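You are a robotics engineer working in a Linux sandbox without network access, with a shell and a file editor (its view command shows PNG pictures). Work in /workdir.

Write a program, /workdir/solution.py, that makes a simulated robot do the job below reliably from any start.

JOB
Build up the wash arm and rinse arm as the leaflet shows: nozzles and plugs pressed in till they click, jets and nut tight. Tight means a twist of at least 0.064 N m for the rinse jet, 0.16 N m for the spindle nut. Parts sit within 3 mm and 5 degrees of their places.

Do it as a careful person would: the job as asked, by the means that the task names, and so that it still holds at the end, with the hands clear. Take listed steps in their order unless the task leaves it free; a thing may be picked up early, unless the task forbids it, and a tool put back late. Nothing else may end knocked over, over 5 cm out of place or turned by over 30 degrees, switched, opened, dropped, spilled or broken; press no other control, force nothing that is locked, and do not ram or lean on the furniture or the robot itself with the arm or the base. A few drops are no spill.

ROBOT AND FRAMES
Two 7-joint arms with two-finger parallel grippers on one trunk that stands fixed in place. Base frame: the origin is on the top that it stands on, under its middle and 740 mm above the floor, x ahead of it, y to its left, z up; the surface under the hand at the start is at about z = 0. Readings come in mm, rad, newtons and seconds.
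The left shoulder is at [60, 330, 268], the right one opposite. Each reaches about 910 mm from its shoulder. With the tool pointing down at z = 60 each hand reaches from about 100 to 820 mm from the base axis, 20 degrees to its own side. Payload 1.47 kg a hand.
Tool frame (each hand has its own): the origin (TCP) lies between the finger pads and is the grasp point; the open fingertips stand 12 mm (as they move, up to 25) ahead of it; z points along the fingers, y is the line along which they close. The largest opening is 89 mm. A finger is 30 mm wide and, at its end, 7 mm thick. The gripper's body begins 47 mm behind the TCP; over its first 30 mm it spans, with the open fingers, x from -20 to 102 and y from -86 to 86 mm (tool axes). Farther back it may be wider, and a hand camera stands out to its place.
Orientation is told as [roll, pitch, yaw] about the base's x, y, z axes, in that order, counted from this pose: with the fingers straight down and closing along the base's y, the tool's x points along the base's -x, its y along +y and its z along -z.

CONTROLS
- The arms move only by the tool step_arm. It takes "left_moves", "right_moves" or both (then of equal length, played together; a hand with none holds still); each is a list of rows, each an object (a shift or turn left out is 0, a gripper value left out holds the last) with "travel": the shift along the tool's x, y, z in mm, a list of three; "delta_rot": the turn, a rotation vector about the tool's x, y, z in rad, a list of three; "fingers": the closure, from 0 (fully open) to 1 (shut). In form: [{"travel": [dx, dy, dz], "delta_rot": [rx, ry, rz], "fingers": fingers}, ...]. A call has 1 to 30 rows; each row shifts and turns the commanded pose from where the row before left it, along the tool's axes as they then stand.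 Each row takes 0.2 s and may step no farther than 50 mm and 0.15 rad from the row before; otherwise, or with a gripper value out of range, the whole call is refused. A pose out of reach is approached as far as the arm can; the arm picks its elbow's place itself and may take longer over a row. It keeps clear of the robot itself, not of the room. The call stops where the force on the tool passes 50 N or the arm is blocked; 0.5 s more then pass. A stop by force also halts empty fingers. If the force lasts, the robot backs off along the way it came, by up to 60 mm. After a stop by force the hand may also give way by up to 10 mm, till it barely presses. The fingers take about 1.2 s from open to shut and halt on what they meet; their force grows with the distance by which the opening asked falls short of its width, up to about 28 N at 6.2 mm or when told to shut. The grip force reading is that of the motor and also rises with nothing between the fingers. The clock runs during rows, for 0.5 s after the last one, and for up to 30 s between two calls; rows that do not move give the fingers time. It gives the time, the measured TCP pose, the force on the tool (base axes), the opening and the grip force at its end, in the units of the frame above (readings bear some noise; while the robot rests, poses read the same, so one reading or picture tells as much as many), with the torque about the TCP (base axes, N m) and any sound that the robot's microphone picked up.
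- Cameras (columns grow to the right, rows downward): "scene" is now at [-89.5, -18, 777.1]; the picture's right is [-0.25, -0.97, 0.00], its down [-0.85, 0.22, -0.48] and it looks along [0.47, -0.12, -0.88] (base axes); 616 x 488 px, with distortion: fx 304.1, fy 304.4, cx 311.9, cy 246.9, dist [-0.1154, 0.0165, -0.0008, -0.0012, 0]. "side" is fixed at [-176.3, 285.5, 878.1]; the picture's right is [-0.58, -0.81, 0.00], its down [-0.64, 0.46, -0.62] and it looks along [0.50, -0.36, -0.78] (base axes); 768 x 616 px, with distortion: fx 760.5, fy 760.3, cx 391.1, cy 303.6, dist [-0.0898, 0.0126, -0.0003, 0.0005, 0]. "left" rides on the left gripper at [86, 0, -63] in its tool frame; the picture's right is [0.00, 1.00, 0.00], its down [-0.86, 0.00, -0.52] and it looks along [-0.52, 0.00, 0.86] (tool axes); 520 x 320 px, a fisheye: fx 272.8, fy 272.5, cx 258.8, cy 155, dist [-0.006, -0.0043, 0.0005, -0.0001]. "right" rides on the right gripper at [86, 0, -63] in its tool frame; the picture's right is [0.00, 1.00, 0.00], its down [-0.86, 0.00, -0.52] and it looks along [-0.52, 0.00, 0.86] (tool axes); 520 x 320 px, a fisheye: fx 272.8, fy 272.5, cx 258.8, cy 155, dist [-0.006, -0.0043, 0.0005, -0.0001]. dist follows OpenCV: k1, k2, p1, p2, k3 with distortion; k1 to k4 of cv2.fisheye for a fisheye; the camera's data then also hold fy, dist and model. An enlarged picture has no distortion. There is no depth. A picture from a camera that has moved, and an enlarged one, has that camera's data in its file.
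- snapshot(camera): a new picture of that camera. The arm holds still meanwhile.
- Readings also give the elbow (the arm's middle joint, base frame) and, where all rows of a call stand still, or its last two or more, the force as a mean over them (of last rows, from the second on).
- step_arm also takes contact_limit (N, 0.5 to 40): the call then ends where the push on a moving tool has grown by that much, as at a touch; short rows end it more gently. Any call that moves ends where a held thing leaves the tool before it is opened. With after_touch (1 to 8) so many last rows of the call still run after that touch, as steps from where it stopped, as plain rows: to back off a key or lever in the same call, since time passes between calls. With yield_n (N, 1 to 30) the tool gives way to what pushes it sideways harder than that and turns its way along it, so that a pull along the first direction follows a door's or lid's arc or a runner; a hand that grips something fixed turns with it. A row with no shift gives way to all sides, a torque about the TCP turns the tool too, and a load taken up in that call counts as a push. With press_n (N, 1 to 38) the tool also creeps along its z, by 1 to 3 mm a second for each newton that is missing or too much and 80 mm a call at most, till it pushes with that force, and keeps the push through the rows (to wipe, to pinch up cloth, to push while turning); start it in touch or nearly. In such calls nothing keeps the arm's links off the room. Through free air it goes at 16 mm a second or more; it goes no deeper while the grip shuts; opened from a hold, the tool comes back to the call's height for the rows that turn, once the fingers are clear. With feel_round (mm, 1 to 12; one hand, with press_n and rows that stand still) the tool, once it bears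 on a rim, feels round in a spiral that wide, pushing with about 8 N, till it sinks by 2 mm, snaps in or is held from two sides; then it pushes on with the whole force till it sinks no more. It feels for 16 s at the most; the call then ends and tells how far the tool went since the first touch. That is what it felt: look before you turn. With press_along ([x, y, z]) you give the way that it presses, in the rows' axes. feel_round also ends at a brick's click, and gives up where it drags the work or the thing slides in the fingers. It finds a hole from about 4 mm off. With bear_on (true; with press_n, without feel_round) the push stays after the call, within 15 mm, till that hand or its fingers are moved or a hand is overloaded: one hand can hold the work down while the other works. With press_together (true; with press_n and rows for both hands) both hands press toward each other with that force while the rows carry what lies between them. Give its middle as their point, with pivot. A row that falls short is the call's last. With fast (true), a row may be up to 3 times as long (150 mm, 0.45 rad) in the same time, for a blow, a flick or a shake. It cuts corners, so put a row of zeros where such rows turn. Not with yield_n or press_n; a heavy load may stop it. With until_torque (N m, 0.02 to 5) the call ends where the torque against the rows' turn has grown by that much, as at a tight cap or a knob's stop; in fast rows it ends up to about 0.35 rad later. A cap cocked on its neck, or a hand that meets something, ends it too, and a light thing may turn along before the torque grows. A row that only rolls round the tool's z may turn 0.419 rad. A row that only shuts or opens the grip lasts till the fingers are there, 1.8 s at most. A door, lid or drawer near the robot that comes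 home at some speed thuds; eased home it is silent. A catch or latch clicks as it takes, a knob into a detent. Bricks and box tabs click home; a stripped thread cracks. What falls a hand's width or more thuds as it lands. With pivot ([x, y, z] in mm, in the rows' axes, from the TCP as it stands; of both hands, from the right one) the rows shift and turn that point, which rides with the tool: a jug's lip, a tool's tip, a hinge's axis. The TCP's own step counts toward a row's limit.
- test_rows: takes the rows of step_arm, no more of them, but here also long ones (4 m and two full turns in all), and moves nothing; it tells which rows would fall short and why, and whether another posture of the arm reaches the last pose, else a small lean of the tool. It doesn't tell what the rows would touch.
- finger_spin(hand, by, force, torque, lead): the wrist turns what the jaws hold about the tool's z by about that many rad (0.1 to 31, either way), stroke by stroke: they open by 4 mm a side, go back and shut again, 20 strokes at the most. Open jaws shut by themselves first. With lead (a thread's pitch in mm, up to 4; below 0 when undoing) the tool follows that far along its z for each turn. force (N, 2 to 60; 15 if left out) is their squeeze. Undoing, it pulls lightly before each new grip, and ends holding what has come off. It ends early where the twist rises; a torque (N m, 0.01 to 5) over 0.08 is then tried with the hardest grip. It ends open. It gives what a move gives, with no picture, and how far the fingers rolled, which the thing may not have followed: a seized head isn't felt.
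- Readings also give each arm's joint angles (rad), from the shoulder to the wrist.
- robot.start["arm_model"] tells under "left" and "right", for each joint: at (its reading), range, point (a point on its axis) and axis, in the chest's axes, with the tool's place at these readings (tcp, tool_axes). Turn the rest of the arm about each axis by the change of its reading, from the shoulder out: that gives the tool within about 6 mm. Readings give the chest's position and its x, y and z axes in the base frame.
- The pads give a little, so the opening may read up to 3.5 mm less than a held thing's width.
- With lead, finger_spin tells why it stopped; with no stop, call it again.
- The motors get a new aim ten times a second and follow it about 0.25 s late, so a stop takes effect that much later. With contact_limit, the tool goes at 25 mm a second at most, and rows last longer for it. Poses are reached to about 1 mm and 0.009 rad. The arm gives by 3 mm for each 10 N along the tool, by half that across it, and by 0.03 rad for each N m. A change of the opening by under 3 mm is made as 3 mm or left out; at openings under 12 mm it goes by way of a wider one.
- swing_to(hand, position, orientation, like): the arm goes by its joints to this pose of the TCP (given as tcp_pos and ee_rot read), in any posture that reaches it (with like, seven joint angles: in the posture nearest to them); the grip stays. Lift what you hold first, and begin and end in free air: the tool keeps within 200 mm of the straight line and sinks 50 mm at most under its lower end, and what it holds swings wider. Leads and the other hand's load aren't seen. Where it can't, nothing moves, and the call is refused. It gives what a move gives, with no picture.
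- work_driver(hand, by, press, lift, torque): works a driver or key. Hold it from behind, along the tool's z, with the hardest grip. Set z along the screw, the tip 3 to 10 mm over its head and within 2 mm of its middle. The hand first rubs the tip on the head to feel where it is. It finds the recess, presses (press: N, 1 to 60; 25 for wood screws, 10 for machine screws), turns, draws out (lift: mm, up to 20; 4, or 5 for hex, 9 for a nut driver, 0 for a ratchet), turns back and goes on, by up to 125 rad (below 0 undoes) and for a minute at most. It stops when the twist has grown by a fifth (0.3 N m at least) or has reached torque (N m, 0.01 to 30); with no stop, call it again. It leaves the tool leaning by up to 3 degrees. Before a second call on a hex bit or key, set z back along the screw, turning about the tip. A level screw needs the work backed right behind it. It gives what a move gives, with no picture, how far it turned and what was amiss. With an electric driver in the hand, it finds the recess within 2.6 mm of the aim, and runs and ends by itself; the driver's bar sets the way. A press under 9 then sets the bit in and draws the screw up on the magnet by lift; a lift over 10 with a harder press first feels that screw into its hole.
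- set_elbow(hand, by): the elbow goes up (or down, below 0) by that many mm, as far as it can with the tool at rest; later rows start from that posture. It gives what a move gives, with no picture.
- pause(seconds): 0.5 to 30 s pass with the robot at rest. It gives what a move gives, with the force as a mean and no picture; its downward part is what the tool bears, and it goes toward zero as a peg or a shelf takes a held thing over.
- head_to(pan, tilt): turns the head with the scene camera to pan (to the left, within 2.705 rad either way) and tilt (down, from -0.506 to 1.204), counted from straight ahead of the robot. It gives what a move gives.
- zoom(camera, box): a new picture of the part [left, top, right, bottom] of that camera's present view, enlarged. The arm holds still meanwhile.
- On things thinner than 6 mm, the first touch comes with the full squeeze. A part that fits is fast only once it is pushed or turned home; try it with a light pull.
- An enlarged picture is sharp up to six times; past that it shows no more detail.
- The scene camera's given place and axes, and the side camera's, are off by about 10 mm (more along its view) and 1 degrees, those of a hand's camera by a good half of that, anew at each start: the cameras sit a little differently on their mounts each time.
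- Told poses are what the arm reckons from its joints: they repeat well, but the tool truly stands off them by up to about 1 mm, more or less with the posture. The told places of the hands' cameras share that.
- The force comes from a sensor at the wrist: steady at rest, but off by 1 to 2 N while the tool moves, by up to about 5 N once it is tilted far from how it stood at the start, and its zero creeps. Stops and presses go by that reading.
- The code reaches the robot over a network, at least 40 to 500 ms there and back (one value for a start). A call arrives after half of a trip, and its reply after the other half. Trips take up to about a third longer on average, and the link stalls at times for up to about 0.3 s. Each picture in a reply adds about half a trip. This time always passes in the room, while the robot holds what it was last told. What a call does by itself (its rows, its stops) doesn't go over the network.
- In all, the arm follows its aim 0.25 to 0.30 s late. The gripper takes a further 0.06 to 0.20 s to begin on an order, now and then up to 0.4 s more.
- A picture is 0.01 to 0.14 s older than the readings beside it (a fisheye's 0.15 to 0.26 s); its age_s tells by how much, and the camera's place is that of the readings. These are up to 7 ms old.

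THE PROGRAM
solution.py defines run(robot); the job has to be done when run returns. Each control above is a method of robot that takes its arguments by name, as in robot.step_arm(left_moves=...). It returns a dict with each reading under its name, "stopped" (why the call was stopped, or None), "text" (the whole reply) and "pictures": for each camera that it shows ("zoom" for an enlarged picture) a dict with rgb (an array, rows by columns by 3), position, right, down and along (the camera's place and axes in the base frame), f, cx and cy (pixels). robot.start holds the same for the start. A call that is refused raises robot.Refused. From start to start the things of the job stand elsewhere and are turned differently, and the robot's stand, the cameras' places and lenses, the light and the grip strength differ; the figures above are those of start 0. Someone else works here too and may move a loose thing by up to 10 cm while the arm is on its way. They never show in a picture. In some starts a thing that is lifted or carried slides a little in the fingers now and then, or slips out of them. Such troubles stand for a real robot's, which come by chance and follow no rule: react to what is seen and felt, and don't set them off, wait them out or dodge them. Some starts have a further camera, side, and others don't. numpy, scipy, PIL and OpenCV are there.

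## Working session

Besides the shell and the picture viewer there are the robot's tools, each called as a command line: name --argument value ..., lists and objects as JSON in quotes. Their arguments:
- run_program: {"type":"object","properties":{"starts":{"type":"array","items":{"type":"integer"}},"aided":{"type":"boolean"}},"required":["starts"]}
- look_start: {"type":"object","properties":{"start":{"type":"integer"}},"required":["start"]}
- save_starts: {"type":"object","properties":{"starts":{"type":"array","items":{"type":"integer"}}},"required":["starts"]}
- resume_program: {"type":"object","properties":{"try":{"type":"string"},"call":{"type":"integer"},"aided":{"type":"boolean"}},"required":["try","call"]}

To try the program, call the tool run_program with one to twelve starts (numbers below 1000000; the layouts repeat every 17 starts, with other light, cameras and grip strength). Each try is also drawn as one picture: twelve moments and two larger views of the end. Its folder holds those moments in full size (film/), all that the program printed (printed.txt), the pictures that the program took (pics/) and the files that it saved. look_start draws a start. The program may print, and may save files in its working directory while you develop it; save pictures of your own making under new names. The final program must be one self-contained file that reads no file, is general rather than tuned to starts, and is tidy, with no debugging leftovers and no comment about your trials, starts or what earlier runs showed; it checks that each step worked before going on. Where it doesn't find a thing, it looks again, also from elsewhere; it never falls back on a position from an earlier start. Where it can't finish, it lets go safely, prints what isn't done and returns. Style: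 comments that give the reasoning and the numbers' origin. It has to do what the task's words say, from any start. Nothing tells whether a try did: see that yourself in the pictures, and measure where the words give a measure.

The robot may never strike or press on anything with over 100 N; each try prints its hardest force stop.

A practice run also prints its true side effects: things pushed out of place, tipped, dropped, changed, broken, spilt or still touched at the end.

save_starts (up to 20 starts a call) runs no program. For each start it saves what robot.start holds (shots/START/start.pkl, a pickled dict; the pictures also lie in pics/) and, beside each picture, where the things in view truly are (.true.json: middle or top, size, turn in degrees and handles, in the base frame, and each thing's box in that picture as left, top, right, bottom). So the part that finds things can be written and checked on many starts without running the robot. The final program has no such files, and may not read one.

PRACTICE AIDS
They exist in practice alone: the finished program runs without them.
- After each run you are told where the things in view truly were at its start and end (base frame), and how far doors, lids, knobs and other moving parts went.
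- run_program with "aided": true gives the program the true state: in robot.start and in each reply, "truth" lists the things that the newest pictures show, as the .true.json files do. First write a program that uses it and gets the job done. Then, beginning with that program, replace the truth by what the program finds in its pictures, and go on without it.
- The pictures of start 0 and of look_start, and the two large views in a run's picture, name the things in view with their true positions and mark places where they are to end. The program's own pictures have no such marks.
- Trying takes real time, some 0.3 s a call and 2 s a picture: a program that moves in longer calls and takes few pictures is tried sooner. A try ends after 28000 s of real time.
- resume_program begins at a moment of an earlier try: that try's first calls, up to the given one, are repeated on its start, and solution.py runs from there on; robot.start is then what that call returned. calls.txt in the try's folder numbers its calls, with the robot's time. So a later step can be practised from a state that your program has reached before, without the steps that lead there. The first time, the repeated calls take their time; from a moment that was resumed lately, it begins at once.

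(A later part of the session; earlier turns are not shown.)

```bash
cd /workdir && cat src/80_job.py src/90_main.py src/00_head.py src/30_bench.py
```

```text
# ---------------------------------------------------------------- the job

HOLD_AT = {WASH_ARM: 178, RINSE_ARM: 102}       # the wash arm is held at its end, the rinse arm between its jets


class Seat:
    """Where a part belongs: on the manifold's axis with its lower end at `height`, or in the arm's hole at `reach`."""

    def __init__(self, scene, kind, height, bar=None, reach=0.0):
        self.scene, self.kind, self.height, self.bar, self.reach = scene, kind, height, bar, reach
        self.pad_gap = 3.0 if bar else 1.5                  # a part that is pressed in may slide a little in the pads
        self.hold_at = -np.sign(reach) * (135 if abs(reach) == 70 else HOLD_AT.get(bar, 0))     # keeps the hands apart
        self.fastens = bool(bar) or kind is NUT             # a ring or an arm need only lie there
        self.part, self.done = None, False                  # a part may lie on it without being home

    @property
    def base(self):
        return next(part for part in self.scene.built if part.kind is self.bar) if self.bar else self.scene.manifold

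    def pose(self):
        if self.bar:
            return self.base.pose * Pose([self.reach, 0, self.kind.middle + self.height])
        return Pose(level(self.base.pose.p) + UP * (self.height + self.kind.middle), self.scene.home(self.kind))

    def goals(self):
        return [self.pose() * Pose([0, 0, 0], about_z(a)) for a in np.radians(range(0, 360, 180 if self.kind in ARMS else 30))]

    def hands(self, nearer_first):
        """Each hand fills the wash arm's holes on its own side, while the other holds the other end."""
        return [HANDS[self.reach < 0]] if self.bar is WASH_ARM else nearer_first

    def takes(self, held):
        """Whether a part is so far into its hole that it may be fast there, or so far down the spindle that it can be left."""
        offset = held.pose.p - self.pose().p
        return norm(level(offset)) < 8 and offset[2] < (10 if self.fastens else 25)

    def put(self, part, pose):
        """Notes that a part now lies on it."""
        self.clear()
        self.part, part.pose, part.close = part, pose, True
        self.base.carried.append(part)
        self.scene.built.append(part)
        self.scene.update_work()

    def clear(self):
        if self.part:
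            self.base.carried.remove(self.part)
            self.scene.built.remove(self.part)
        self.part = None

    def look(self):
        """Finds out whether a part lies on it, or has stopped short of it: in the hole, or on a step of the spindle."""
        self.clear()
        pose = self.pose()
        steps = (0, 4, 8) if self.bar else {0, 8, 20 * (self.kind is BUSH), max(SHOULDER_TOP - self.height, 0)}
        pictures = self.scene.views(pose.p + max(steps) / 2 * UP, min(self.kind.radius, 80) + 20 + max(steps) / 2, 200, self.base)
        views, firmness = [(picture, picture.hidden) for picture in pictures], stiffness([3, 3, 3], [0.1, 0.1, 0.3])
        found = max((Part(self.kind, *fit_widely(views, self.kind.features, pose + step * UP, firmness, (5, 3, 2, 1.2, 0.8)))
                     for step in steps), key=lambda part: part.share)
        print('  on seat?', found.pose.p - pose.p, found, self.kind in ARMS or max(coloured(*view, found) for view in views), 'pic', pictures[0].index)  #DEV
        if found.share > 0.55 and (self.kind in ARMS or max(coloured(*view, found) for view in views) > 0.3):
            self.put(found, found.pose)
            # The wash arm's bore is wide, as the bush goes into it; so it still has to be centred.
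            self.done = not self.fastens and self.kind is not WASH_ARM and found.pose.p[2] - pose.p[2] < 1.5 and found.tilt() < 4
        return bool(self.part)

    def __str__(self):
        return self.kind.name + (f" at {self.reach:+.0f} mm" if self.bar else "")


class Job:
    def __init__(self, robot):
        self.rig = Rig(robot)
        self.eyes = Eyes(self.rig)
        self.scene = scene = Scene(self.rig, self.eyes)
        self.planner = Planner(self.rig, scene)
        self.hands = Hands(self.rig, self.eyes, scene, self.planner)
        # The leaflet's order. Heights on the spindle add up the parts' own; in the arms they count from the hub's middle.
        # The inner jets come first, so that the hand that holds the arm is never near the one that turns.
        self.seats = ([Seat(scene, kind, height) for kind, height in ((SEAL, 39), (THRUST, 48), (WASH_ARM, 56), (BUSH, 60))]
                      + [Seat(scene, NOZZLE, -3, WASH_ARM, reach) for reach in (60, 100, 140, -60, -100, -140)]
                      + [Seat(scene, PLUG, -3, WASH_ARM, reach) for reach in (-180, 180)]
                      + [Seat(scene, SPACER, 91), Seat(scene, RINSE_ARM, 107)]
                      + [Seat(scene, JET, -1.3, RINSE_ARM, reach) for reach in (70, -70, 135, -135)]
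                      + [Seat(scene, TOP_WASHER, 125), Seat(scene, NUT, 134.3)])

    def set_up(self):
        self.eyes.find_bench()
        for hand in HANDS:
            self.rig.park(hand)
        self.eyes.calibrate()
        self.scene.fixtures = [solid.moved(self.eyes.bench) for solid in (*RACKS.values(), *RESTS, MAT, TABLE)]
        self.scene.survey()

    def candidates(self, kind, seat):
        """The loose parts of a kind, the handiest first."""
        def cost(part):
            room = min([norm(part.pose.p - other.pose.p) for other in self.scene.loose if other is not part] + [60])
            return (part.tilt() > 30) - 0.5 * part.close - room / 60 - 2 * min(part.share, 0.6) + norm(part.pose.p - seat.pose().p) / 600

        return sorted((part for part in self.scene.loose if part.kind is kind), key=cost)

    def blocker(self, part, plan):
        """The first thing to move so that `plan`, told which parts to disregard, finds a way."""
        skin = part.skin(8)
        others = [other for other in self.scene.loose if other is not part and not apart(skin, other.solids(), 110)]
        others.sort(key=lambda other: gap(skin, other.solids()).min())
        return next((others[count] for count in range(min(len(others), 4)) if plan(others[:count + 1])), None)

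    def improve(self, part, wish, useful=lambda part: True, depth=2):
        """One step toward having a part upright at a free and useful spot. Gives whether there was one to take."""
        if not part.close:
            try:
                self.scene.measure(part)
                return True
            except NoWay:
                pass
        elif plan := self.planner.better_place(part, wish, useful):
            self.hands.relocate(*plan)
            return True
        other = depth and self.blocker(part, lambda without: self.planner.better_place(part, wish, useful, without))
        print('blocker of', part, ':', other)  #DEV
        return bool(other) and self.improve(other, other.pose.p, depth=depth - 1)

    def turn_bar(self, bar, axes):
        """Turns a fitted arm about the spindle by one of its ends, the one nearer to the robot first."""
        for side in sorted((1, -1), key=lambda side: side * (bar.pose.x[0] + axes[0, 0])):
            reach = side * HOLD_AT[bar.kind]
            for hand in self.scene.hands_for(bar.pose([reach, 0, 0])):
                if self.planner.on_bar(hand, bar, reach, axes):
                    self.rig.park(OTHER[hand])
                    self.hands.steady(hand, bar, reach, axes)
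                    self.hands.let_go(hand)
                    return True
        return False

    def uncover(self, part):
        """Turns a fitted arm away from a part that has come to lie under it or close beside it."""
        for bar in self.scene.bars():
            along, across, _ = bar.pose.local(part.pose.p)
            if abs(across) < 60 and abs(along) < bar.kind.radius + 60:
                return self.turn_bar(bar, about_z(-0.6 * np.sign(along * across)) @ bar.pose.R)
        return False

    def dislodge(self, part):
        """Turns a fallen arm over, or drags a part into the open. That may push others along, so the bench is looked over again."""
        if not part.close:
            return False
        if part.kind in ARMS and part.tilt() > 150 and (plan := self.planner.to_turn_over(part)):
            self.hands.turn_over(*plan)
        elif grasp := self.planner.to_open(part):
            self.hands.drag(grasp)
        else:
            return False
        self.scene.survey()
        return True

    def fetch(self, seat):
        """A grasp with which a part can go on the seat. Parts are sought, measured, stood up and moved as that needs."""
        ways, search = self.planner.ways_to(seat), self.scene.search(seat.kind)
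        for _ in range(20):
            candidates = self.candidates(seat.kind, seat)
            for part in candidates:
                def useful(moved):
                    return self.planner.can_take(moved, ways, seat.hands(self.scene.hands_for(moved.pose.p)), part)

                if part.close and (grasp := self.planner.to_seat(part, seat)):
                    return grasp
                if self.improve(part, (part.pose.p + seat.pose().p) / 2, useful):
                    break
            else:
                if candidates and not self.rig.leeway:
                    self.rig.leeway = 9.0
                elif self.planner.failed:
                    self.planner.failed.clear()
                elif not (any(map(self.uncover, candidates)) or any(map(self.dislodge, candidates)) or next(search, False)):
                    break
        raise Trouble(f"no {seat.kind.name} is to be had")

    def clear_under(self, zone):
        """Moves the parts that an arm would hang over."""
        stuck = []
        for _ in range(30):
            under = [part for part in self.scene.loose if part.kind in SMALL_KINDS and part not in stuck
                     and (np.abs(self.scene.manifold.pose.local(part.pose.p)[:2]) < zone - 4).all()]
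            if not under:
                return
            if not self.improve(under[0], under[0].pose.p):
                stuck.append(under[0])

    def hold_base(self, seat, grasp):
        """The other hand takes hold of the spray arm. Meanwhile the part waits low where it was picked up; if that
        is in the way, above and beyond its seat; and else high up."""
        rig, hand = self.rig, grasp.hand

        def go_ahead():
            for goal in self.planner.placings(grasp, seat.goals())[:1]:
                hover = rig.space(hand).above(goal * grasp.hold)
                rig.go(hand, hover + seat.base.pose.x * np.sign(seat.reach) * 80, hover, *grasp.at(goal))

        for make_room in (lambda: None, go_ahead, lambda: rig.park(hand)):
            try:
                make_room()
                return self.hands.steady(OTHER[hand], seat.base, seat.hold_at, self.scene.home(seat.bar))
            except NoWay:
                if self.hands.grip[OTHER[hand]]:
                    break
        raise NoWay(f"the {OTHER[hand]} hand can't hold the {seat.bar.name}")

    def bring(self, seat):
        """Brings a part over its seat. Gives the grasp and the part's goal."""
        rig, scene, hands = self.rig, self.scene, self.hands
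        if seat.kind in ARMS:
            self.clear_under(WASH_ZONE if seat.kind is WASH_ARM else RINSE_ZONE)
        grasp = self.fetch(seat)
        hands.pick(grasp)
        if seat.bar:
            self.hold_base(seat, grasp)
        goals = self.planner.placings(grasp, seat.goals(), alone=False)
        if not goals:
            raise NoWay(f"the {grasp.hand} hand doesn't reach the seat")
        # The seat is measured again by the hand that will fit the part, as the two arms' reckonings differ.
        # A spray arm would hide the manifold from straight above.
        goal, base = goals[0], seat.base
        aside = 45 * goal.y * np.sign(goal.y @ (SHOULDER[grasp.hand] - goal.p)) * (seat.kind in ARMS)
        picture = hands.carry(grasp, goal, aside)
        # A jet is heavy enough to tip the rinse arm within its bore's play, which lifts the other end by up to 4 mm.
        firmness = stiffness([1.2, 1.2, 0.01], [0.001, 0.02, 0.01], base.pose.R) if seat.kind is JET else upright(1.5, 0.01)
        pose, share = scene.refit([picture], base, firmness, held=[hands.held(grasp)])
        if share > 0.45:    # the manifold is known by touch, and little of it shows here, so this finding counts half
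            goal = pose * base.pose.inverse() * goal if seat.bar else goal + (pose.p - base.pose.p) / 2
        elif 0 < share < 0.3 and not seat.bar:
            raise Trouble("the manifold isn't where it was")
        return grasp, goal

    def take_in_place(self, seat):
        """Takes hold of a part that lies on its seat without being home. Gives the grasp and the part's goal."""
        grasp = self.planner.to_seat(seat.part, seat)
        if not grasp:
            raise NoWay(f"neither hand can take the {seat.kind.name} where it is")
        if seat.bar:
            self.rig.park(grasp.hand)
            self.hands.steady(OTHER[grasp.hand], seat.base, seat.hold_at, self.scene.home(seat.bar))
        else:
            self.rig.park(OTHER[grasp.hand])
        self.hands.take(grasp)
        pose, home = seat.part.pose, seat.pose()
        place = [*pose.p[:2], home.p[2]] if seat.fastens else home.p
        return grasp, home if seat.kind in ARMS else Pose(place, shortest_turn(pose.z, UP) @ pose.R)

    def mount(self, seat):
        hands, kind = self.hands, seat.kind
        grasp, goal = self.take_in_place(seat) if seat.part else self.bring(seat)
        if seat.bar is WASH_ARM:
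            hands.press_in(grasp, goal)
        elif kind is JET:       # both are turned to about twice the twist that counts as tight
            hands.screw_in(grasp, goal, 7.6, 3.7, 0.14)
        elif kind is NUT:
            hands.screw_in(grasp, goal, 12.1, 7.5, 0.3)
        else:
            hands.thread(grasp, goal)
        seat.put(grasp.part, seat.pose() if kind in ARMS else Pose(seat.pose().p, goal.R))
        seat.done = seat.fastens        # the click or the twist has told
        hands.let_go(grasp.hand)
        if seat.bar:
            hands.let_go(OTHER[grasp.hand])
        elif not seat.done:
            lies = hands.confirm(grasp.hand, seat.part, stiffness([1, 1, 1], 0.03), least=0.35)
            if lies.p[2] - seat.pose().p[2] > 3 or angle_between(lies.z, UP) > np.radians(5):
                raise Trouble(f"the {kind.name} isn't right down")
            seat.done = True

    def line_up(self):
        """Turning the nut may take the arms along, so at the end they are brought back into line."""
        for _ in range(3):
            self.scene.survey()
            off = [bar for bar in self.scene.bars() if angle_between(bar.pose.x, self.scene.home(bar.kind)[:, 0]) > np.radians(2.5)]
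            if not off:
                return
            for bar in off[::-1]:
                self.turn_bar(bar, self.scene.home(bar.kind))
        raise Trouble("the arms don't stay in line")

    def free_hands(self, seat, dropped):
        """Lets go of what is fitted or stuck, and puts a carried part down."""
        rig, scene, hands = self.rig, self.scene, self.hands
        carried = None
        for hand in sorted(HANDS, key=lambda h: bool(hands.grip[h] and hands.grip[h].part in scene.bars())):
            grasp = hands.grip[hand]
            if not grasp:
                hands.back_out(hand)
            elif (dropped or grasp.part in scene.loose + scene.built or abs(rig.opening(hand) - grasp.width) > 7
                  or seat and seat.takes(hands.held(grasp)) and (not seat.fastens or hands.is_fast(hand))):
                hands.let_go(hand)
            else:
                carried = grasp
                rig.rise(hand)
        if carried:
            rig.park(OTHER[carried.hand])
            hands.put_down(carried, self.planner.put_aside(carried, carried.part.pose.p, bool) or carried.part.pose)

    def recover(self, seat, trouble):
        """Frees the hands and finds out how things stand."""
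        if seat:
            self.scene.manifold.close = False       # it stands loose, and may have been dragged
        for _ in range(4):
            try:
                self.free_hands(seat, isinstance(trouble, Dropped))
                if self.scene.fixtures:
                    self.scene.survey()
                if seat and not seat.done and seat.look():
                    self.scene.survey()     # the head took it for a loose part
                return
            except SETBACKS as another:
                print('  in recovery:', repr(another))  #DEV
                trouble = another

    def persist(self, step, seat=None, attempts=12):
        """Does a step, and after trouble tries it again. Gives whether it worked."""
        failed, count, self.rig.leeway = self.planner.failed, len(self.planner.failed), 0.0
        for attempt in range(attempts):
            if len(failed) == count:        # no grasp was to blame this time, so all get another chance
                failed.clear()
            count, self.planner.whim = len(failed), 1.5 * (attempt > 1)
            try:
                step(seat) if seat else step()
                return True
            except SETBACKS as trouble:
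                print(f"{seat or step.__name__}: {trouble}")
                print('TROUBLE', seat, repr(trouble), ckpt(self, f't{CALLS[0]}'), '' if isinstance(trouble, Trouble) else traceback.format_exc())  #DEV
                self.recover(seat, trouble)
                if seat and seat.done:
                    return True
        return False

    def give_up(self):
        """What a hand still holds is lowered till it rests on something, and let go there."""
        for hand in HANDS:
            if self.hands.grip[hand]:
                with suppress(Trouble):
                    self.rig.feel(hand, -UP, self.rig.pose(hand).p[2])
                    self.hands.let_go(hand)

    def run(self):
        if self.persist(self.set_up, attempts=3):
            for seat in self.seats:
                print('=====', seat, 't', round(self.rig.state['time_s']), 'real', round(time.time() - T0), 'cpu', round(time.process_time()), ckpt(self, CALLS[0]))  #DEV
                if not self.persist(self.mount, seat):
                    break
        left = [str(seat) for seat in self.seats if not seat.done]
        if not left and not self.persist(self.line_up, attempts=3):
            left = ["lining up the arms"]
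        if left:
            self.give_up()
        print("Not done: " + ", ".join(left) if left else "The wash arm and the rinse arm are built up.")


def run(robot):
    Job(robot).run()
"""Builds up the wash arm and the rinse arm on their manifold, in the leaflet's order.

The hands' cameras are calibrated on the racks and the head's camera on the mat. The head surveys the bench, and a
hand's camera then measures each part by fitting its outline. A part that lies on its side or its head is stood up
first. Rings and arms are centred on the spindle by touch. Nozzles and plugs are pressed in till they click, and the
jets are turned to a torque, while the other hand holds the arm; the nut comes last. Each step is checked by sight,
force or sound, and after trouble it is tried again from a fresh look.

Lengths are in mm, forces in N and angles in rad unless degrees are named. Places are in the base frame.
"""

# ---------------------------------------------------------------- the bench

MAT_TOP, RACK_TOP, SOCKET_FLOOR = 8.0, 20.0, 10.0       # a part in a rack's hole sits with its lower end at the last
CLUTTER_TOP = 44.0      # no loose part stands higher than this

# What is fixed, in the frame of the mat (origin on the table under its middle), measured in calibrated pictures.
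MAT = Solid([-170, -340, 0], [170, 340, MAT_TOP])
RACKS = {"left": Solid([-80, 176, MAT_TOP], [70, 320, RACK_TOP]), "right": Solid([-80, -322, MAT_TOP], [15, -230, RACK_TOP])}
RESTS = [Solid([x - 31, y - 5, MAT_TOP], [x + 31, y + 5, 16]) for x, y in ((-130, 20), (-130, -180), (122, 218), (122, -18))]
TABLE = Solid([-900, -1500, -100], [900, 900, 0])
WALLS = [Solid([-1500, 601.5, -100], [900, 900, 2000]), Solid([420, -1500, -100], [900, 900, 2000])]     # left and ahead
NEXT_PLACE = Solid([-400, -1500, 0], [300, -630, 400])
LEAFLET = Solid([0, -225, -5], [200, 225, 315], Pose([188, 0, 0], about_y(0.52)))       # its stand may be shifted along y
# The head's mast between the arms, in the base frame: the plate that sticks out ahead, the foot, the pole and the head.
MAST = [Solid([-160, -28, 106], [81, 28, 124]), cylinder(52, 0, 106), Solid([-220, -50, 0], [25, 50, 760]),
        Solid([-260, -110, 700], [-20, 110, 950])]
```

```bash
cd /workdir && cat src/70_grasps.py
```

```text
# ---------------------------------------------------------------- planning grasps

# The tool's pitches at which a part is put down. Below -60 and above 34 degrees the hand's body meets the table.
PITCHES = (0, -15, 15, -30, 30, 34, -40, -48, -56, -60)
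PAD_SPOTS = np.stack(np.meshgrid(np.arange(-14, 14.1, 0.5), [0], np.arange(-20, 4, 0.5)), -1).reshape(-1, 3)
PAD_GAP = 0.6       # between the pads' corners and the table, or a wall that a part lies against
WASH_ZONE, RINSE_ZONE = np.array([72, 245]), np.array([200, 80])        # where the fitted arms bar the way to the table
NEAREST_SPOT = 170      # nearer to the robot, its own arms hide the table from the head


class Way:
    """How a part is to be gripped and put down. The fingers take it by a `band`, or by its two ends where that is
    None. It is put down with the tool at `pitch` and its axis at `tilt` from upright. On its seat the pads end
    `pad_gap` above the band's lower edge; else the table is the limit."""

    def __init__(self, kind, band, pitch, tilt=0, pad_gap=None):
        self.pitch, self.tilt, self.by_ends = pitch, tilt, band is None
        ends = kind.points[:, 2]
        x, z, half, self.width = band or (0, (ends.min() + ends.max()) / 2, 4.0, float(np.ptp(ends)))
        self.middle = np.array([x, 0.0, z])
        self.line = half * (UP if self.by_ends else self.axes(0)[2])        # of contact, in the tool frame
        self.room = half - pad_gap if pad_gap else rest_on(kind, about_y(np.radians(tilt)), [0, 0], 0)(self.middle)[2] - PAD_GAP
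        self.cost = 0.01 * abs(pitch) + 0.5 * (band != kind.bands[0]) + abs(x) / 300
        self.rolls = (0, 1.7, 3.4) if pad_gap and kind in (JET, NUT) else (0,)     # a thread is begun with half a turn
        self.least = 0.38       # the share of the line that has to be on the pads
        self.give = 7.0         # how much less than the width the opening may read, as the pads are soft

    def axes(self, spin):
        """The tool's axes in the part's frame."""
        return aim(spin, 0, self.tilt) if self.by_ends else aim(spin, self.pitch + self.tilt)

    def grasp(self, part, spin, opening, *limits):
        """The grasp that has the line of contact well inside the pads, or None where too little of it is on them.
        Each of the limits is a direction in the tool frame, and how far the pads may stand out that way from the line's middle."""
        tip = tip_depth(self.width)
        spots = PAD_SPOTS + [0, 0, tip]
        for way, room in limits + ((-aim(0, self.pitch)[2], self.room),):
            reach = max(np.abs(way[:2]) @ [FINGER_HALF, gape / 2 + 7] + way[2] * tip_depth(gape) for gape in (self.width, opening))
            spots = spots[spots @ way >= reach - room]
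        points = spots[:, None] + np.linspace(-1, 1, 9)[:, None] * self.line
        inside = np.minimum(FINGER_HALF - np.abs(points[..., 0]), tip - points[..., 2])
        covered = ramp(inside, 0, 3).mean(1)
        worth = covered + 0.02 * np.minimum(inside[:, 4], 9) - 0.002 * np.abs(spots[:, 0])
        if not len(spots) or covered[worth.argmax()] < self.least:
            return None
        axes = self.axes(spin)
        return Grasp(part, Pose(self.middle - axes @ spots[worth.argmax()], axes), self, opening, self.cost + 2 * (1.2 - worth.max()))


class WallWay(Way):
    """For a part that has rolled against a wall. The pads close along the wall, on the part's ends, and set it straight
    as they shut. With the hand leaning away from the wall, they reach only about half way over the ends."""

    def __init__(self, part, wall, tilt):
        along = unit(np.cross(UP, wall.outward(part.pose.p))) @ part.pose.R
        self.skew = shortest_turn(UP, along * np.copysign(1, along[2]))
        super().__init__(part.kind, None, 0, tilt)
        self.width, self.least = round(2 * float(np.abs((part.kind.points - self.middle) @ along).max()), 1), 0.13

    def axes(self, spin):
        return self.skew @ super().axes(spin)


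class BarWay(Way):
    """For a loose arm that lies in any way. The pads stand upright beside its bar, and may roll it as they shut."""

    def __init__(self, part, reach, pitch, pad_gap=None):
        band, roll = part.kind.band_at(reach), part.roll()
        self.skew = turn([-roll, 0, 0])
        super().__init__(part.kind, band, pitch, pad_gap=pad_gap)
        self.width = round(band.width * abs(np.cos(roll)) + 2 * band.half * abs(np.sin(roll)), 1)
        self.give, self.least = self.give + self.width - 2 * band.half, 0.3

    def axes(self, spin):
        return self.skew @ super().axes(spin)


class Grasp:
    """`hold` is the tool's pose in the part's frame. The fingers come to it with an `opening`."""

    def __init__(self, part, hold, way, opening, cost):
        self.part, self.hold, self.way, self.opening, self.cost = part, hold, way, opening, cost
        self.width, self.axes, self.hand = way.width, hold.R, None      # the axes stay as planned if the part slides
        self.swing_to = None        # the heading that a fitted arm is to be given with this grasp
        self.path = []              # the poses through which a loose part is to be dragged, seen from the tool

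    def tool(self):
        return self.part.pose * self.hold

    def dragging(self, poses):
        grasp = copy(self)
        grasp.path = [self.tool().inverse() * pose for pose in poses]
        return grasp

    def track(self):
        return [self.tool() * pose for pose in self.path]

    def hoisted(self):
        """The grasp once an arm has been raised by one end. The wash arm turns between the pads till it hangs nearly plumb."""
        grasp = copy(self)
        if self.part.kind is WASH_ARM:
            grasp.hold = self.hold.turned(about_y(-np.radians(80) * np.sign(self.way.middle[0])), self.way.middle)
        return grasp

    def arc(self, tool, step):
        """The poses through which the tool swings a fitted arm about the spindle, at most `step` rad apart."""
        swing = 0 if self.swing_to is None else wrap(self.swing_to - heading(self.part.pose.x))
        count = int(np.ceil(abs(swing) / step)) * (abs(swing) > 0.012)
        return [tool.turned(about_z(a), self.part.pose.p) for a in np.linspace(0, swing, count + 1)[1:]]

    def course(self):
        """The poses that the tool goes through from just above the part."""
        return [self.approach(), self.tool(), *self.arc(self.tool(), 0.2), *self.track()]

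    def at(self, goal):
        """The poses that the tool takes up with the part in its goal."""
        return [goal * self.hold * Pose([0, 0, 0], about_z(roll)) for roll in self.way.rolls]

    def approach(self):
        """The pose from which the pads go down along the part's sides."""
        tool = self.tool()
        return tool + 22 * unit(UP - (UP @ tool.y) * tool.y)

    def load(self):
        balls = self.part.kind.balls
        return np.c_[self.hold.local(balls[:, :3]), balls[:, 3]]

    def has_room(self, tool, solids, tall):
        """Whether the hand, open or shut, clears the solids at a pose, and the tall ones on its way up from there."""
        skin = tool(hand_skin(self.opening))
        return (apart(skin, solids, 0.3) and apart(tool(hand_skin(self.width)), solids, 0.3)
                and apart(skin + np.arange(12, 110, 12)[:, None, None] * UP, tall, 0.5))


class Planner:
    """Finds how a part can be taken and where it can be put down. Nothing moves."""

    def __init__(self, rig, scene):
        self.rig, self.scene = rig, scene
        self.comfort = np.inf       # the most that a posture may cost
        self.whim = 0.0             # chance is added to the costs when a step is tried again, so that it goes another way
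        self.failed = []            # the hands and tool poses with which a part wasn't taken or put down after all

    def posture_cost(self, space, poses):
        if any(hand == space.hand and norm(old.p - pose.p) < 12 and norm(turn_of(old.R.T @ pose.R)) < 0.3
               for hand, old in self.failed for pose in poses):
            return np.inf
        cost = space.entry(poses, self.rig.joints(space.hand))[1]
        return cost + self.whim * self.rig.rng.random() if cost < self.comfort else np.inf

    def pinned(self, part, without):
        """Whether an arm lies on the part or hangs over it."""
        bars = [solid for bar in self.scene.loose + self.scene.built if bar.kind in ARMS and bar not in without
                and bar.heights()[1] > part.heights()[1] for solid in bar.solids()]
        return not apart(part.skin(4) + np.arange(6, 130, 8)[:, None, None] * UP, bars, -2.5)

    def grasps(self, part, ways, without=()):
        """The grasps with which a part can be lifted."""
        return iter(()) if self.pinned(part, without) else self.holds(part, ways, without)

    def holds(self, part, ways, without=()):
        """The grasps that the things round a part leave room for, the most upright first."""
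        wall = self.scene.wall_by(part)
        solids, tall = self.scene.obstacles(part, *without, wall_gap=0.2 if wall else 5.0), self.scene.tall(part, *without)
        level_spin = np.degrees(heading(part.pose.R.T @ np.cross(UP, part.pose.z))) + 90
        options = []
        for way in ways:
            step = 2.5 if isinstance(way, WallWay) else 15
            for k, spin in enumerate((0, 180) if part.kind in ARMS else level_spin + np.arange(0, 360, step)):
                tool = part.pose.R @ way.axes(spin)
                lean, roll = np.degrees([np.arccos(np.clip(-tool[2, 2], -1, 1)), np.arcsin(min(abs(tool[2, 1]), 1))])
                if lean < 67 and roll < 32:
                    options.append((0.01 * lean + 0.025 * roll + 0.05 * (k % 2), way, spin))
        for cost, way, spin in sorted(options, key=lambda option: option[0] + option[1].cost):
            if grasp := self.fitting(part, way, spin, solids, tall, wall):
                grasp.cost += cost
                yield grasp

    def fitting(self, part, way, spin, solids, tall, wall):
        """The deepest grasp that there is room for; the last one tried leaves a finger on the mat's edge."""
        axes, middle = part.pose.R @ way.axes(spin), part.pose(way.middle)
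        height = middle[2] - max(part.heights()[0], self.scene.floor(part.pose.p)) - PAD_GAP
        beside = [[(-wall.outward(middle) @ axes, wall.distance(middle) - clear)] for clear in (4, PAD_GAP)] if wall else [[]]
        for lift in (0, 2, 4, 6, MAT_TOP):
            for spare, limits in product((12, 6), beside):
                grasp = way.grasp(part, spin, way.width + spare, (-axes[2], height - lift), *limits)
                if (grasp and grasp.has_room(grasp.tool(), solids, tall) and apart(grasp.approach()(hand_skin(grasp.opening)), solids, 1)
                        and all(apart(grasp.hold(hand_skin(gape)), part.kind.core, 0.2) for gape in (way.width + 1, grasp.opening))):
                    grasp.cost += 0.06 * (12 - spare)
                    return grasp
        return None

    def reachable(self, hand, grasps):
        """Those of the grasps that the arm can make, with a view of the part from above; the best of each dozen first."""
        while batch := list(islice(grasps, 12)):
            for grasp in batch:
                space = self.rig.space(hand, hand_balls(grasp.opening), alone=True)
                hover, target = space.above(grasp.approach()), grasp.tool()([0, 0, 20])
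                grasp.hand = hand
                grasp.cost += 0.5 * self.posture_cost(space, [hover, *grasp.course()])
                grasp.cost += 2 * (not apart(np.linspace(target, hover(CAMERA_AT), 30), self.scene.tall(grasp.part), 8))
            yield from sorted((grasp for grasp in batch if grasp.cost < np.inf), key=lambda grasp: grasp.cost)

    def placings(self, grasp, goals, alone=True):
        """Those of a part's goal poses that the hand can put it in, the best first."""
        space = self.rig.space(grasp.hand, np.r_[hand_balls(grasp.width), grasp.load()], alone)
        solids, tall = self.scene.obstacles(grasp.part), self.scene.tall(grasp.part)
        if not alone:
            other = OTHER[grasp.hand]
            solids += [s.moved(self.rig.pose(other)).grown(8) for s in finger_solids(self.rig.opening(other)) + BODY_SOLIDS]
        costs = [self.posture_cost(space, [space.above(goal * grasp.hold), *grasp.at(goal)])
                 if grasp.has_room(goal * grasp.hold, solids, tall) else np.inf for goal in goals]
        return [goals[i] for i in np.argsort(costs) if costs[i] < np.inf]

    def still_fits(self, grasp, goal):
        """Whether the hand can go straight on to within 3 mm of a goal, now that the part has slid in it."""
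        tool, hand = goal * grasp.hold + 3 * UP, grasp.hand
        return (grasp.has_room(tool, self.scene.obstacles(grasp.part), self.scene.tall(grasp.part))
                and self.rig.space(hand).line(self.rig.joints(hand), [tool + 30 * UP, tool]) is not None)

    def ways_to(self, seat):
        """The ways of putting a part on its seat that the spindle and the other parts leave room for."""
        kind, ways = seat.kind, []
        solids, tall = self.scene.obstacles(seat.part, *self.scene.loose), self.scene.tall(seat.part, *self.scene.loose)
        for pitch in (0,) if seat.base.kind in ARMS or kind is NUT else PITCHES:
            way = Way(kind, kind.bands[0], pitch, pad_gap=seat.pad_gap)
            grasp = way.grasp(None, 0, kind.width + 12)
            if grasp and any(grasp.has_room(goal * grasp.hold, solids, tall) for goal in seat.goals()):
                ways.append(way)
        return ways

    def ways_aside(self, part, upright):
        """A part that stands on its head is let go 20 degrees short of lying, and tips the rest of the way itself;
        that leaves room for a better grip. A jet would tip back from 24 degrees on, so it is given less."""
        kind, wall = part.kind, self.scene.wall_by(part)
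        if upright:
            return [Way(kind, band, pitch) for band in kind.bands for pitch in PITCHES]
        if len(kind.bands) == 1 or kind in ARMS:
            return []
        along_wall = wall and abs(part.pose.z @ unit(np.cross(UP, wall.outward(part.pose.p)))) > np.cos(np.radians(28))
        lying = 90 if part.tilt() < 150 else 103 if kind is JET else 110
        return ([Way(kind, band, pitch, tilt) for band in kind.bands for pitch in PITCHES for tilt in (lying, -lying)]
                + [Way(kind, None, 0, tilt) for tilt in (90, -90)]
                + [WallWay(part, wall, tilt) for tilt in (90, -90) if along_wall])

    def to_seat(self, part, seat, without=()):
        """A grasp with which the part can be put on its seat as it lies, or None."""
        ways = self.ways_to(seat)
        for hand in seat.hands(self.scene.hands_for(part.pose.p)):
            failed = []
            for grasp in self.reachable(hand, (g for g in self.grasps(part, ways, without) if g.way not in failed)):
                if grasp.way not in failed:
                    if self.placings(grasp, seat.goals()):
                        return grasp
                    failed.append(grasp.way)
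        return None

    def spots(self, part, wish):
        """Free, level places for a part, near `wish` and outside the arms' zones, the best first, each with a heading."""
        scene, kind = self.scene, part.kind
        grid = np.stack(np.meshgrid(np.arange(-230, 161, 15), np.arange(-450, 451, 15), [0]), -1).reshape(-1, 3)
        places = scene.eyes.bench(grid)
        solids = [solid for solid in scene.obstacles(part) if solid not in scene.fixtures[-2:]]
        found = []
        for yaw in np.arange(6) * np.pi / 6 if kind in ARMS else [0]:
            balls = places[:, None] + kind.balls[:, :3] @ about_z(yaw).T
            floors = scene.floor(balls[:, :, None] + (kind.balls[0, 3] + 6) * np.array([toward(k * np.pi / 3) for k in range(6)]))
            balls[..., 2] = floors.max((1, 2))[:, None] + 6
            room = gap(balls, solids).min(1) - kind.balls[0, 3]
            offset = np.abs(scene.manifold.pose.local(balls)[..., :2])
            barred = (offset < WASH_ZONE).all(-1) | (offset < RINSE_ZONE).all(-1) & (kind in (JET, TOP_WASHER, NUT))
            cost = norm(level(places - wish)) / 350 - np.minimum(room, 45) / 25 + 0.5 * (floors[:, 0, 0] != MAT_TOP)
            usable = (np.ptp(floors, axis=(1, 2)) == 0) & (floors[:, 0, 0] <= MAT_TOP) & (room > 10) & ~barred.any(1)
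            usable &= (balls[..., 0] > NEAREST_SPOT).all(1)
            found += [(cost[i], places[i] + floors[i, 0, 0] * UP, yaw) for i in np.flatnonzero(usable & (norm(level(places - part.pose.p)) > 40))]
        kept = []
        for _, place, yaw in sorted(found, key=lambda entry: entry[0]):
            if all(norm(place - other) > 45 for other, _ in kept):
                kept.append((place, yaw))
                yield kept[-1]

    def put_aside(self, grasp, wish, useful):
        """A pose at a free spot that the hand can put the part in and that is `useful`, or None."""
        kind, way = grasp.part.kind, grasp.way
        for place, along in islice(self.spots(grasp.part, wish), 10):
            yaws = np.degrees(along) + np.array([0, 180]) if kind in ARMS else range(0, 360, 30)
            goals = [rest_on(kind, aim(yaw, way.pitch) @ grasp.axes.T, place, place[2]) for yaw in yaws]
            for goal in self.placings(grasp, goals)[:4 if way.tilt else 1]:
                if useful(Part(kind, goal, close=True)):
                    return goal
        return None

    def to_spot(self, part, upright, wish, useful, without=()):
        """A grasp and a goal pose that bring the part to a free spot, upright or on its side; or None."""
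        for hand in self.scene.hands_for(part.pose.p):
            failed = []
            for grasp in self.reachable(hand, (g for g in self.grasps(part, self.ways_aside(part, upright), without) if g.way not in failed)):
                if grasp.way not in failed:
                    if goal := self.put_aside(grasp, wish, useful):
                        return grasp, goal
                    failed.append(grasp.way)
                if len(failed) == 3:
                    break
        return None

    def can_take(self, part, ways, hands, *without):
        return any(next(self.reachable(hand, islice(self.grasps(part, ways, without), 12)), None) for hand in hands)

    def better_place(self, part, wish, useful, without=()):
        """The next move toward having the part upright at a `useful` spot. Where it can't be stood up from where
        it lies, or only with the arm twisted up, it is first laid down where it can."""
        def can_stand(laid):
            axes = shortest_turn(laid.pose.z, level(laid.pose.z)) @ laid.pose.R
            laid.pose = rest_on(laid.kind, axes, laid.pose.p, laid.heights()[0])
            return self.can_take(laid, self.ways_aside(laid, True), self.scene.hands_for(laid.pose.p), part)

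        for self.comfort in (4.0, np.inf):
            if plan := self.to_spot(part, True, wish, useful, without) or self.to_spot(part, False, part.pose.p, can_stand, without):
                break
        self.comfort = np.inf
        return plan

    def barriers(self, part):
        """What a part can't be dragged through. An arm rides over whatever is lower than the manifold's boss."""
        arm = part.kind in ARMS
        return [solid for solid in self.scene.obstacles(part, *self.scene.loose * arm, wall_gap=0)
                if solid.top() > (36 if arm else part.heights()[0] + 4)]

    def strokes(self, part):
        """Level shifts that take a part to a roomier place and run it into nothing, the best first.
        An arm's hub needs room for the whole hand."""
        arm, skin, middle, solids = part.kind in ARMS, part.skin(8), part.pose.p, self.barriers(part)
        shifts = np.array([length * toward(heading(part.pose.x) + k * np.pi / 8) for k in range(16)
                           for length in ((60, 110, 170) if arm else (35,))])
        free = gap(skin + (shifts[:, None] * np.arange(1, 9)[:, None] / 8)[:, :, None], solids).min((1, 2))
        usable = (free > min(gap(skin, solids).min(), 4) - 1) & ((middle + shifts)[:, 0] > min(middle[0], NEAREST_SPOT))
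        gain = np.diff(np.minimum(gap(middle + np.array([0 * shifts, shifts]), solids), 130 if arm else 40), axis=0)[0]
        worth = (gain - 0.2 * norm(shifts) - 0.3 * arm * np.abs(shifts @ np.cross(UP, part.pose.x))
                 + 15 * self.whim * self.rig.rng.random(len(shifts)))
        return [shifts[i] for i in np.argsort(-worth) if usable[i]]

    def pulls(self, part):
        """Grasps on a loose arm's bar that draw it along, the gripped end ahead and raised over what lies in its way."""
        rise = UP * (3 if self.pinned(part, ()) else 25)
        ways = [BarWay(part, side * reach, pitch) for reach in np.arange(48, part.kind.radius - 10, 30)
                for side in (1, -1) for pitch in (0, -30, 30)]
        for stroke, hold in product(self.strokes(part), list(self.holds(part, ways))):
            if (hold.tool().p - part.pose.p) @ unit(stroke) > -15:
                yield hold.dragging([hold.tool() + shift for shift in np.linspace(rise, rise + stroke, 6)])

    def shoves(self, part, strokes, above=0.0):
        """Poses of the shut fingers from which they push a part along: just behind it, at least 4 mm below its top,
        and above some share of its height. An arm is given more room, as its roll isn't well known."""
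        (low, high), body, behind = part.heights(), np.concatenate(part.bodies()), 8 if part.kind in ARMS else 3
        heights = np.arange(low + 2 + above * (high - low), high - 4, 2)
        for stroke, pitch, spin, z in product(strokes, (0, -30, 30, -50), (90, 270, 0, 180), heights):
            ahead, axes = unit(level(stroke)), aim(np.degrees(heading(stroke)) + spin, pitch)
            skin = hand_skin(0) @ axes.T
            ends = skin[skin[:, 2] < skin[:, 2].min() + high - z]
            middle = part.pose(part.kind.bulk * UP)
            back = (ends - ends.mean(0)) @ ahead, (middle - body) @ ahead
            tool = Pose(level(middle - ends.mean(0)) - (back[0].max() + back[1].max() + behind) * ahead + (z - skin[:, 2].min()) * UP, axes)
            grasp = Grasp(part, part.pose.inverse() * tool, Way(part.kind, Band(0, 0, 0, 0), pitch), 0, 0.01 * abs(pitch) + 0.05 * (z - low))
            yield grasp.dragging([tool + (stroke + behind * ahead) * k / 5 for k in range(1, 6)])

    def to_open(self, part):
        """A grasp that helps a part out of a place in which it can't be picked up, or None.
        An arm on its side is pushed over by the top of its hub."""
        solids, tall = self.scene.obstacles(part), self.scene.tall(part)
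        if part.kind in ARMS:
            options = [self.shoves(part, [-45 * level(part.pose.z)] if 70 < part.tilt() < 110 else [], 0.65), self.pulls(part)]
        else:
            options = [self.shoves(part, self.strokes(part))]
        for grasps in options:
            grasps = list(islice((g for g in grasps if all(g.has_room(pose, solids, tall) for pose in g.course()[1:])), 120))
            for hand in self.scene.hands_for(part.pose.p):
                if grasp := next(self.reachable(hand, iter(grasps)), None):
                    return grasp
        return None

    def layings(self, grasp, spots):
        """For an arm that hangs by one end: the goals that it can be laid in, each with the tool's poses. It is tipped
        past the plumb line and set on its foot; then the hand draws it along while it comes down, so that the foot
        never has to be pushed. The hand ends leaning by 30 degrees, as upright pads would pry the tapering bar out."""
        part, side, length = grasp.part, np.sign(grasp.way.middle[0]), grasp.part.kind.radius + abs(grasp.way.middle[0])
        solids, tall, barriers = self.scene.obstacles(part), self.scene.tall(part), self.barriers(part)
        space = self.rig.space(grasp.hand, np.r_[hand_balls(grasp.width), grasp.load()], alone=True)
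        for (place, yaw), about in product(spots, (0, np.pi)):
            goal = rest_on(part.kind, about_z(yaw + about), place, place[2])
            foot, way = goal([-side * part.kind.radius, 0, 0]), side * goal.x
            short, tipped = (goal.R @ about_y(side * np.radians(lean - 90)) @ grasp.hold.R for lean in (-10, 25))
            righting = turn_of(shortest_turn(tipped[:, 2], -UP - np.tan(np.pi / 6) * way))
            steps = [(short, 0, 70), (tipped, 0, 70)] + [(turn(k * righting) @ tipped, 1.5 * k, 0) for k in np.linspace(0, 1, 9)]
            poses = [Pose(foot + length * ((1.1 * np.sin(angle) - 0.1) * way + np.cos(angle) * UP) + rise * UP, axes)
                     * Pose(-grasp.hold.local(grasp.way.middle)) for axes, angle, rise in steps]
            if (apart(foot - np.arange(0, 150, 10)[:, None] * way + 30 * UP, barriers, 30)
                    and all(grasp.has_room(pose, solids, tall) for pose in poses) and self.posture_cost(space, poses) < np.inf):
                yield goal, poses

    def to_turn_over(self, part):
        """For an arm that lies on its back: a grasp near one end, a goal and the poses that lay it there; or None.
        The 40 mm beyond the pads can swing through under the palm. The wash arm tapers, and so it turns about the
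        pads' corners; it stays between them only if these are at the middle of its sides."""
        ways = [BarWay(part, side * (part.kind.radius - 40), pitch, 8 * (part.kind is WASH_ARM))
                for side in (1, -1) for pitch in (0, -30, 30, -50)]
        hoists = [hold.dragging([hold.tool() + (2 * part.kind.radius + 30) * UP]) for hold in self.grasps(part, ways)]
        spots = [*islice(self.spots(part, part.pose.p), 4),
                 *((part.pose.p + shift - part.kind.top * UP, heading(part.pose.x)) for shift in [0, *self.strokes(part)])]
        for hand in self.scene.hands_for(part.pose.p):
            for grasp in islice(self.reachable(hand, iter(hoists)), 4):
                for goal, poses in self.layings(grasp.hoisted(), spots):
                    return grasp, goal, poses
        return None

    def on_bar(self, hand, bar, reach, axes):
        """The best grasp with which a fitted arm can be swung into line with some axes, or None. It is `reach` along
        the arm from the spindle, with the pads 14 mm down its sides."""
        kind = bar.kind
        band = kind.band_at(reach, 7)
        solids, tall = self.scene.obstacles(bar), self.scene.tall(bar, *bar.carried)
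        grasps = []
        for spin in (0, 180):
            for pitch in (0, -20, 20):
                grasp = Way(kind, band, pitch, pad_gap=0.1).grasp(bar, spin, band.width + 20)
                grasp.swing_to = heading(axes[:, 0])
                # Its camera, which stands far out, is best turned away from the other hand.
                grasp.cost += 0.8 * (grasp.hold.x[0] * reach < 0)
                if grasp.has_room(grasp.tool(), solids, tall):
                    grasps.append(grasp)
        return next(self.reachable(hand, iter(grasps)), None)
```

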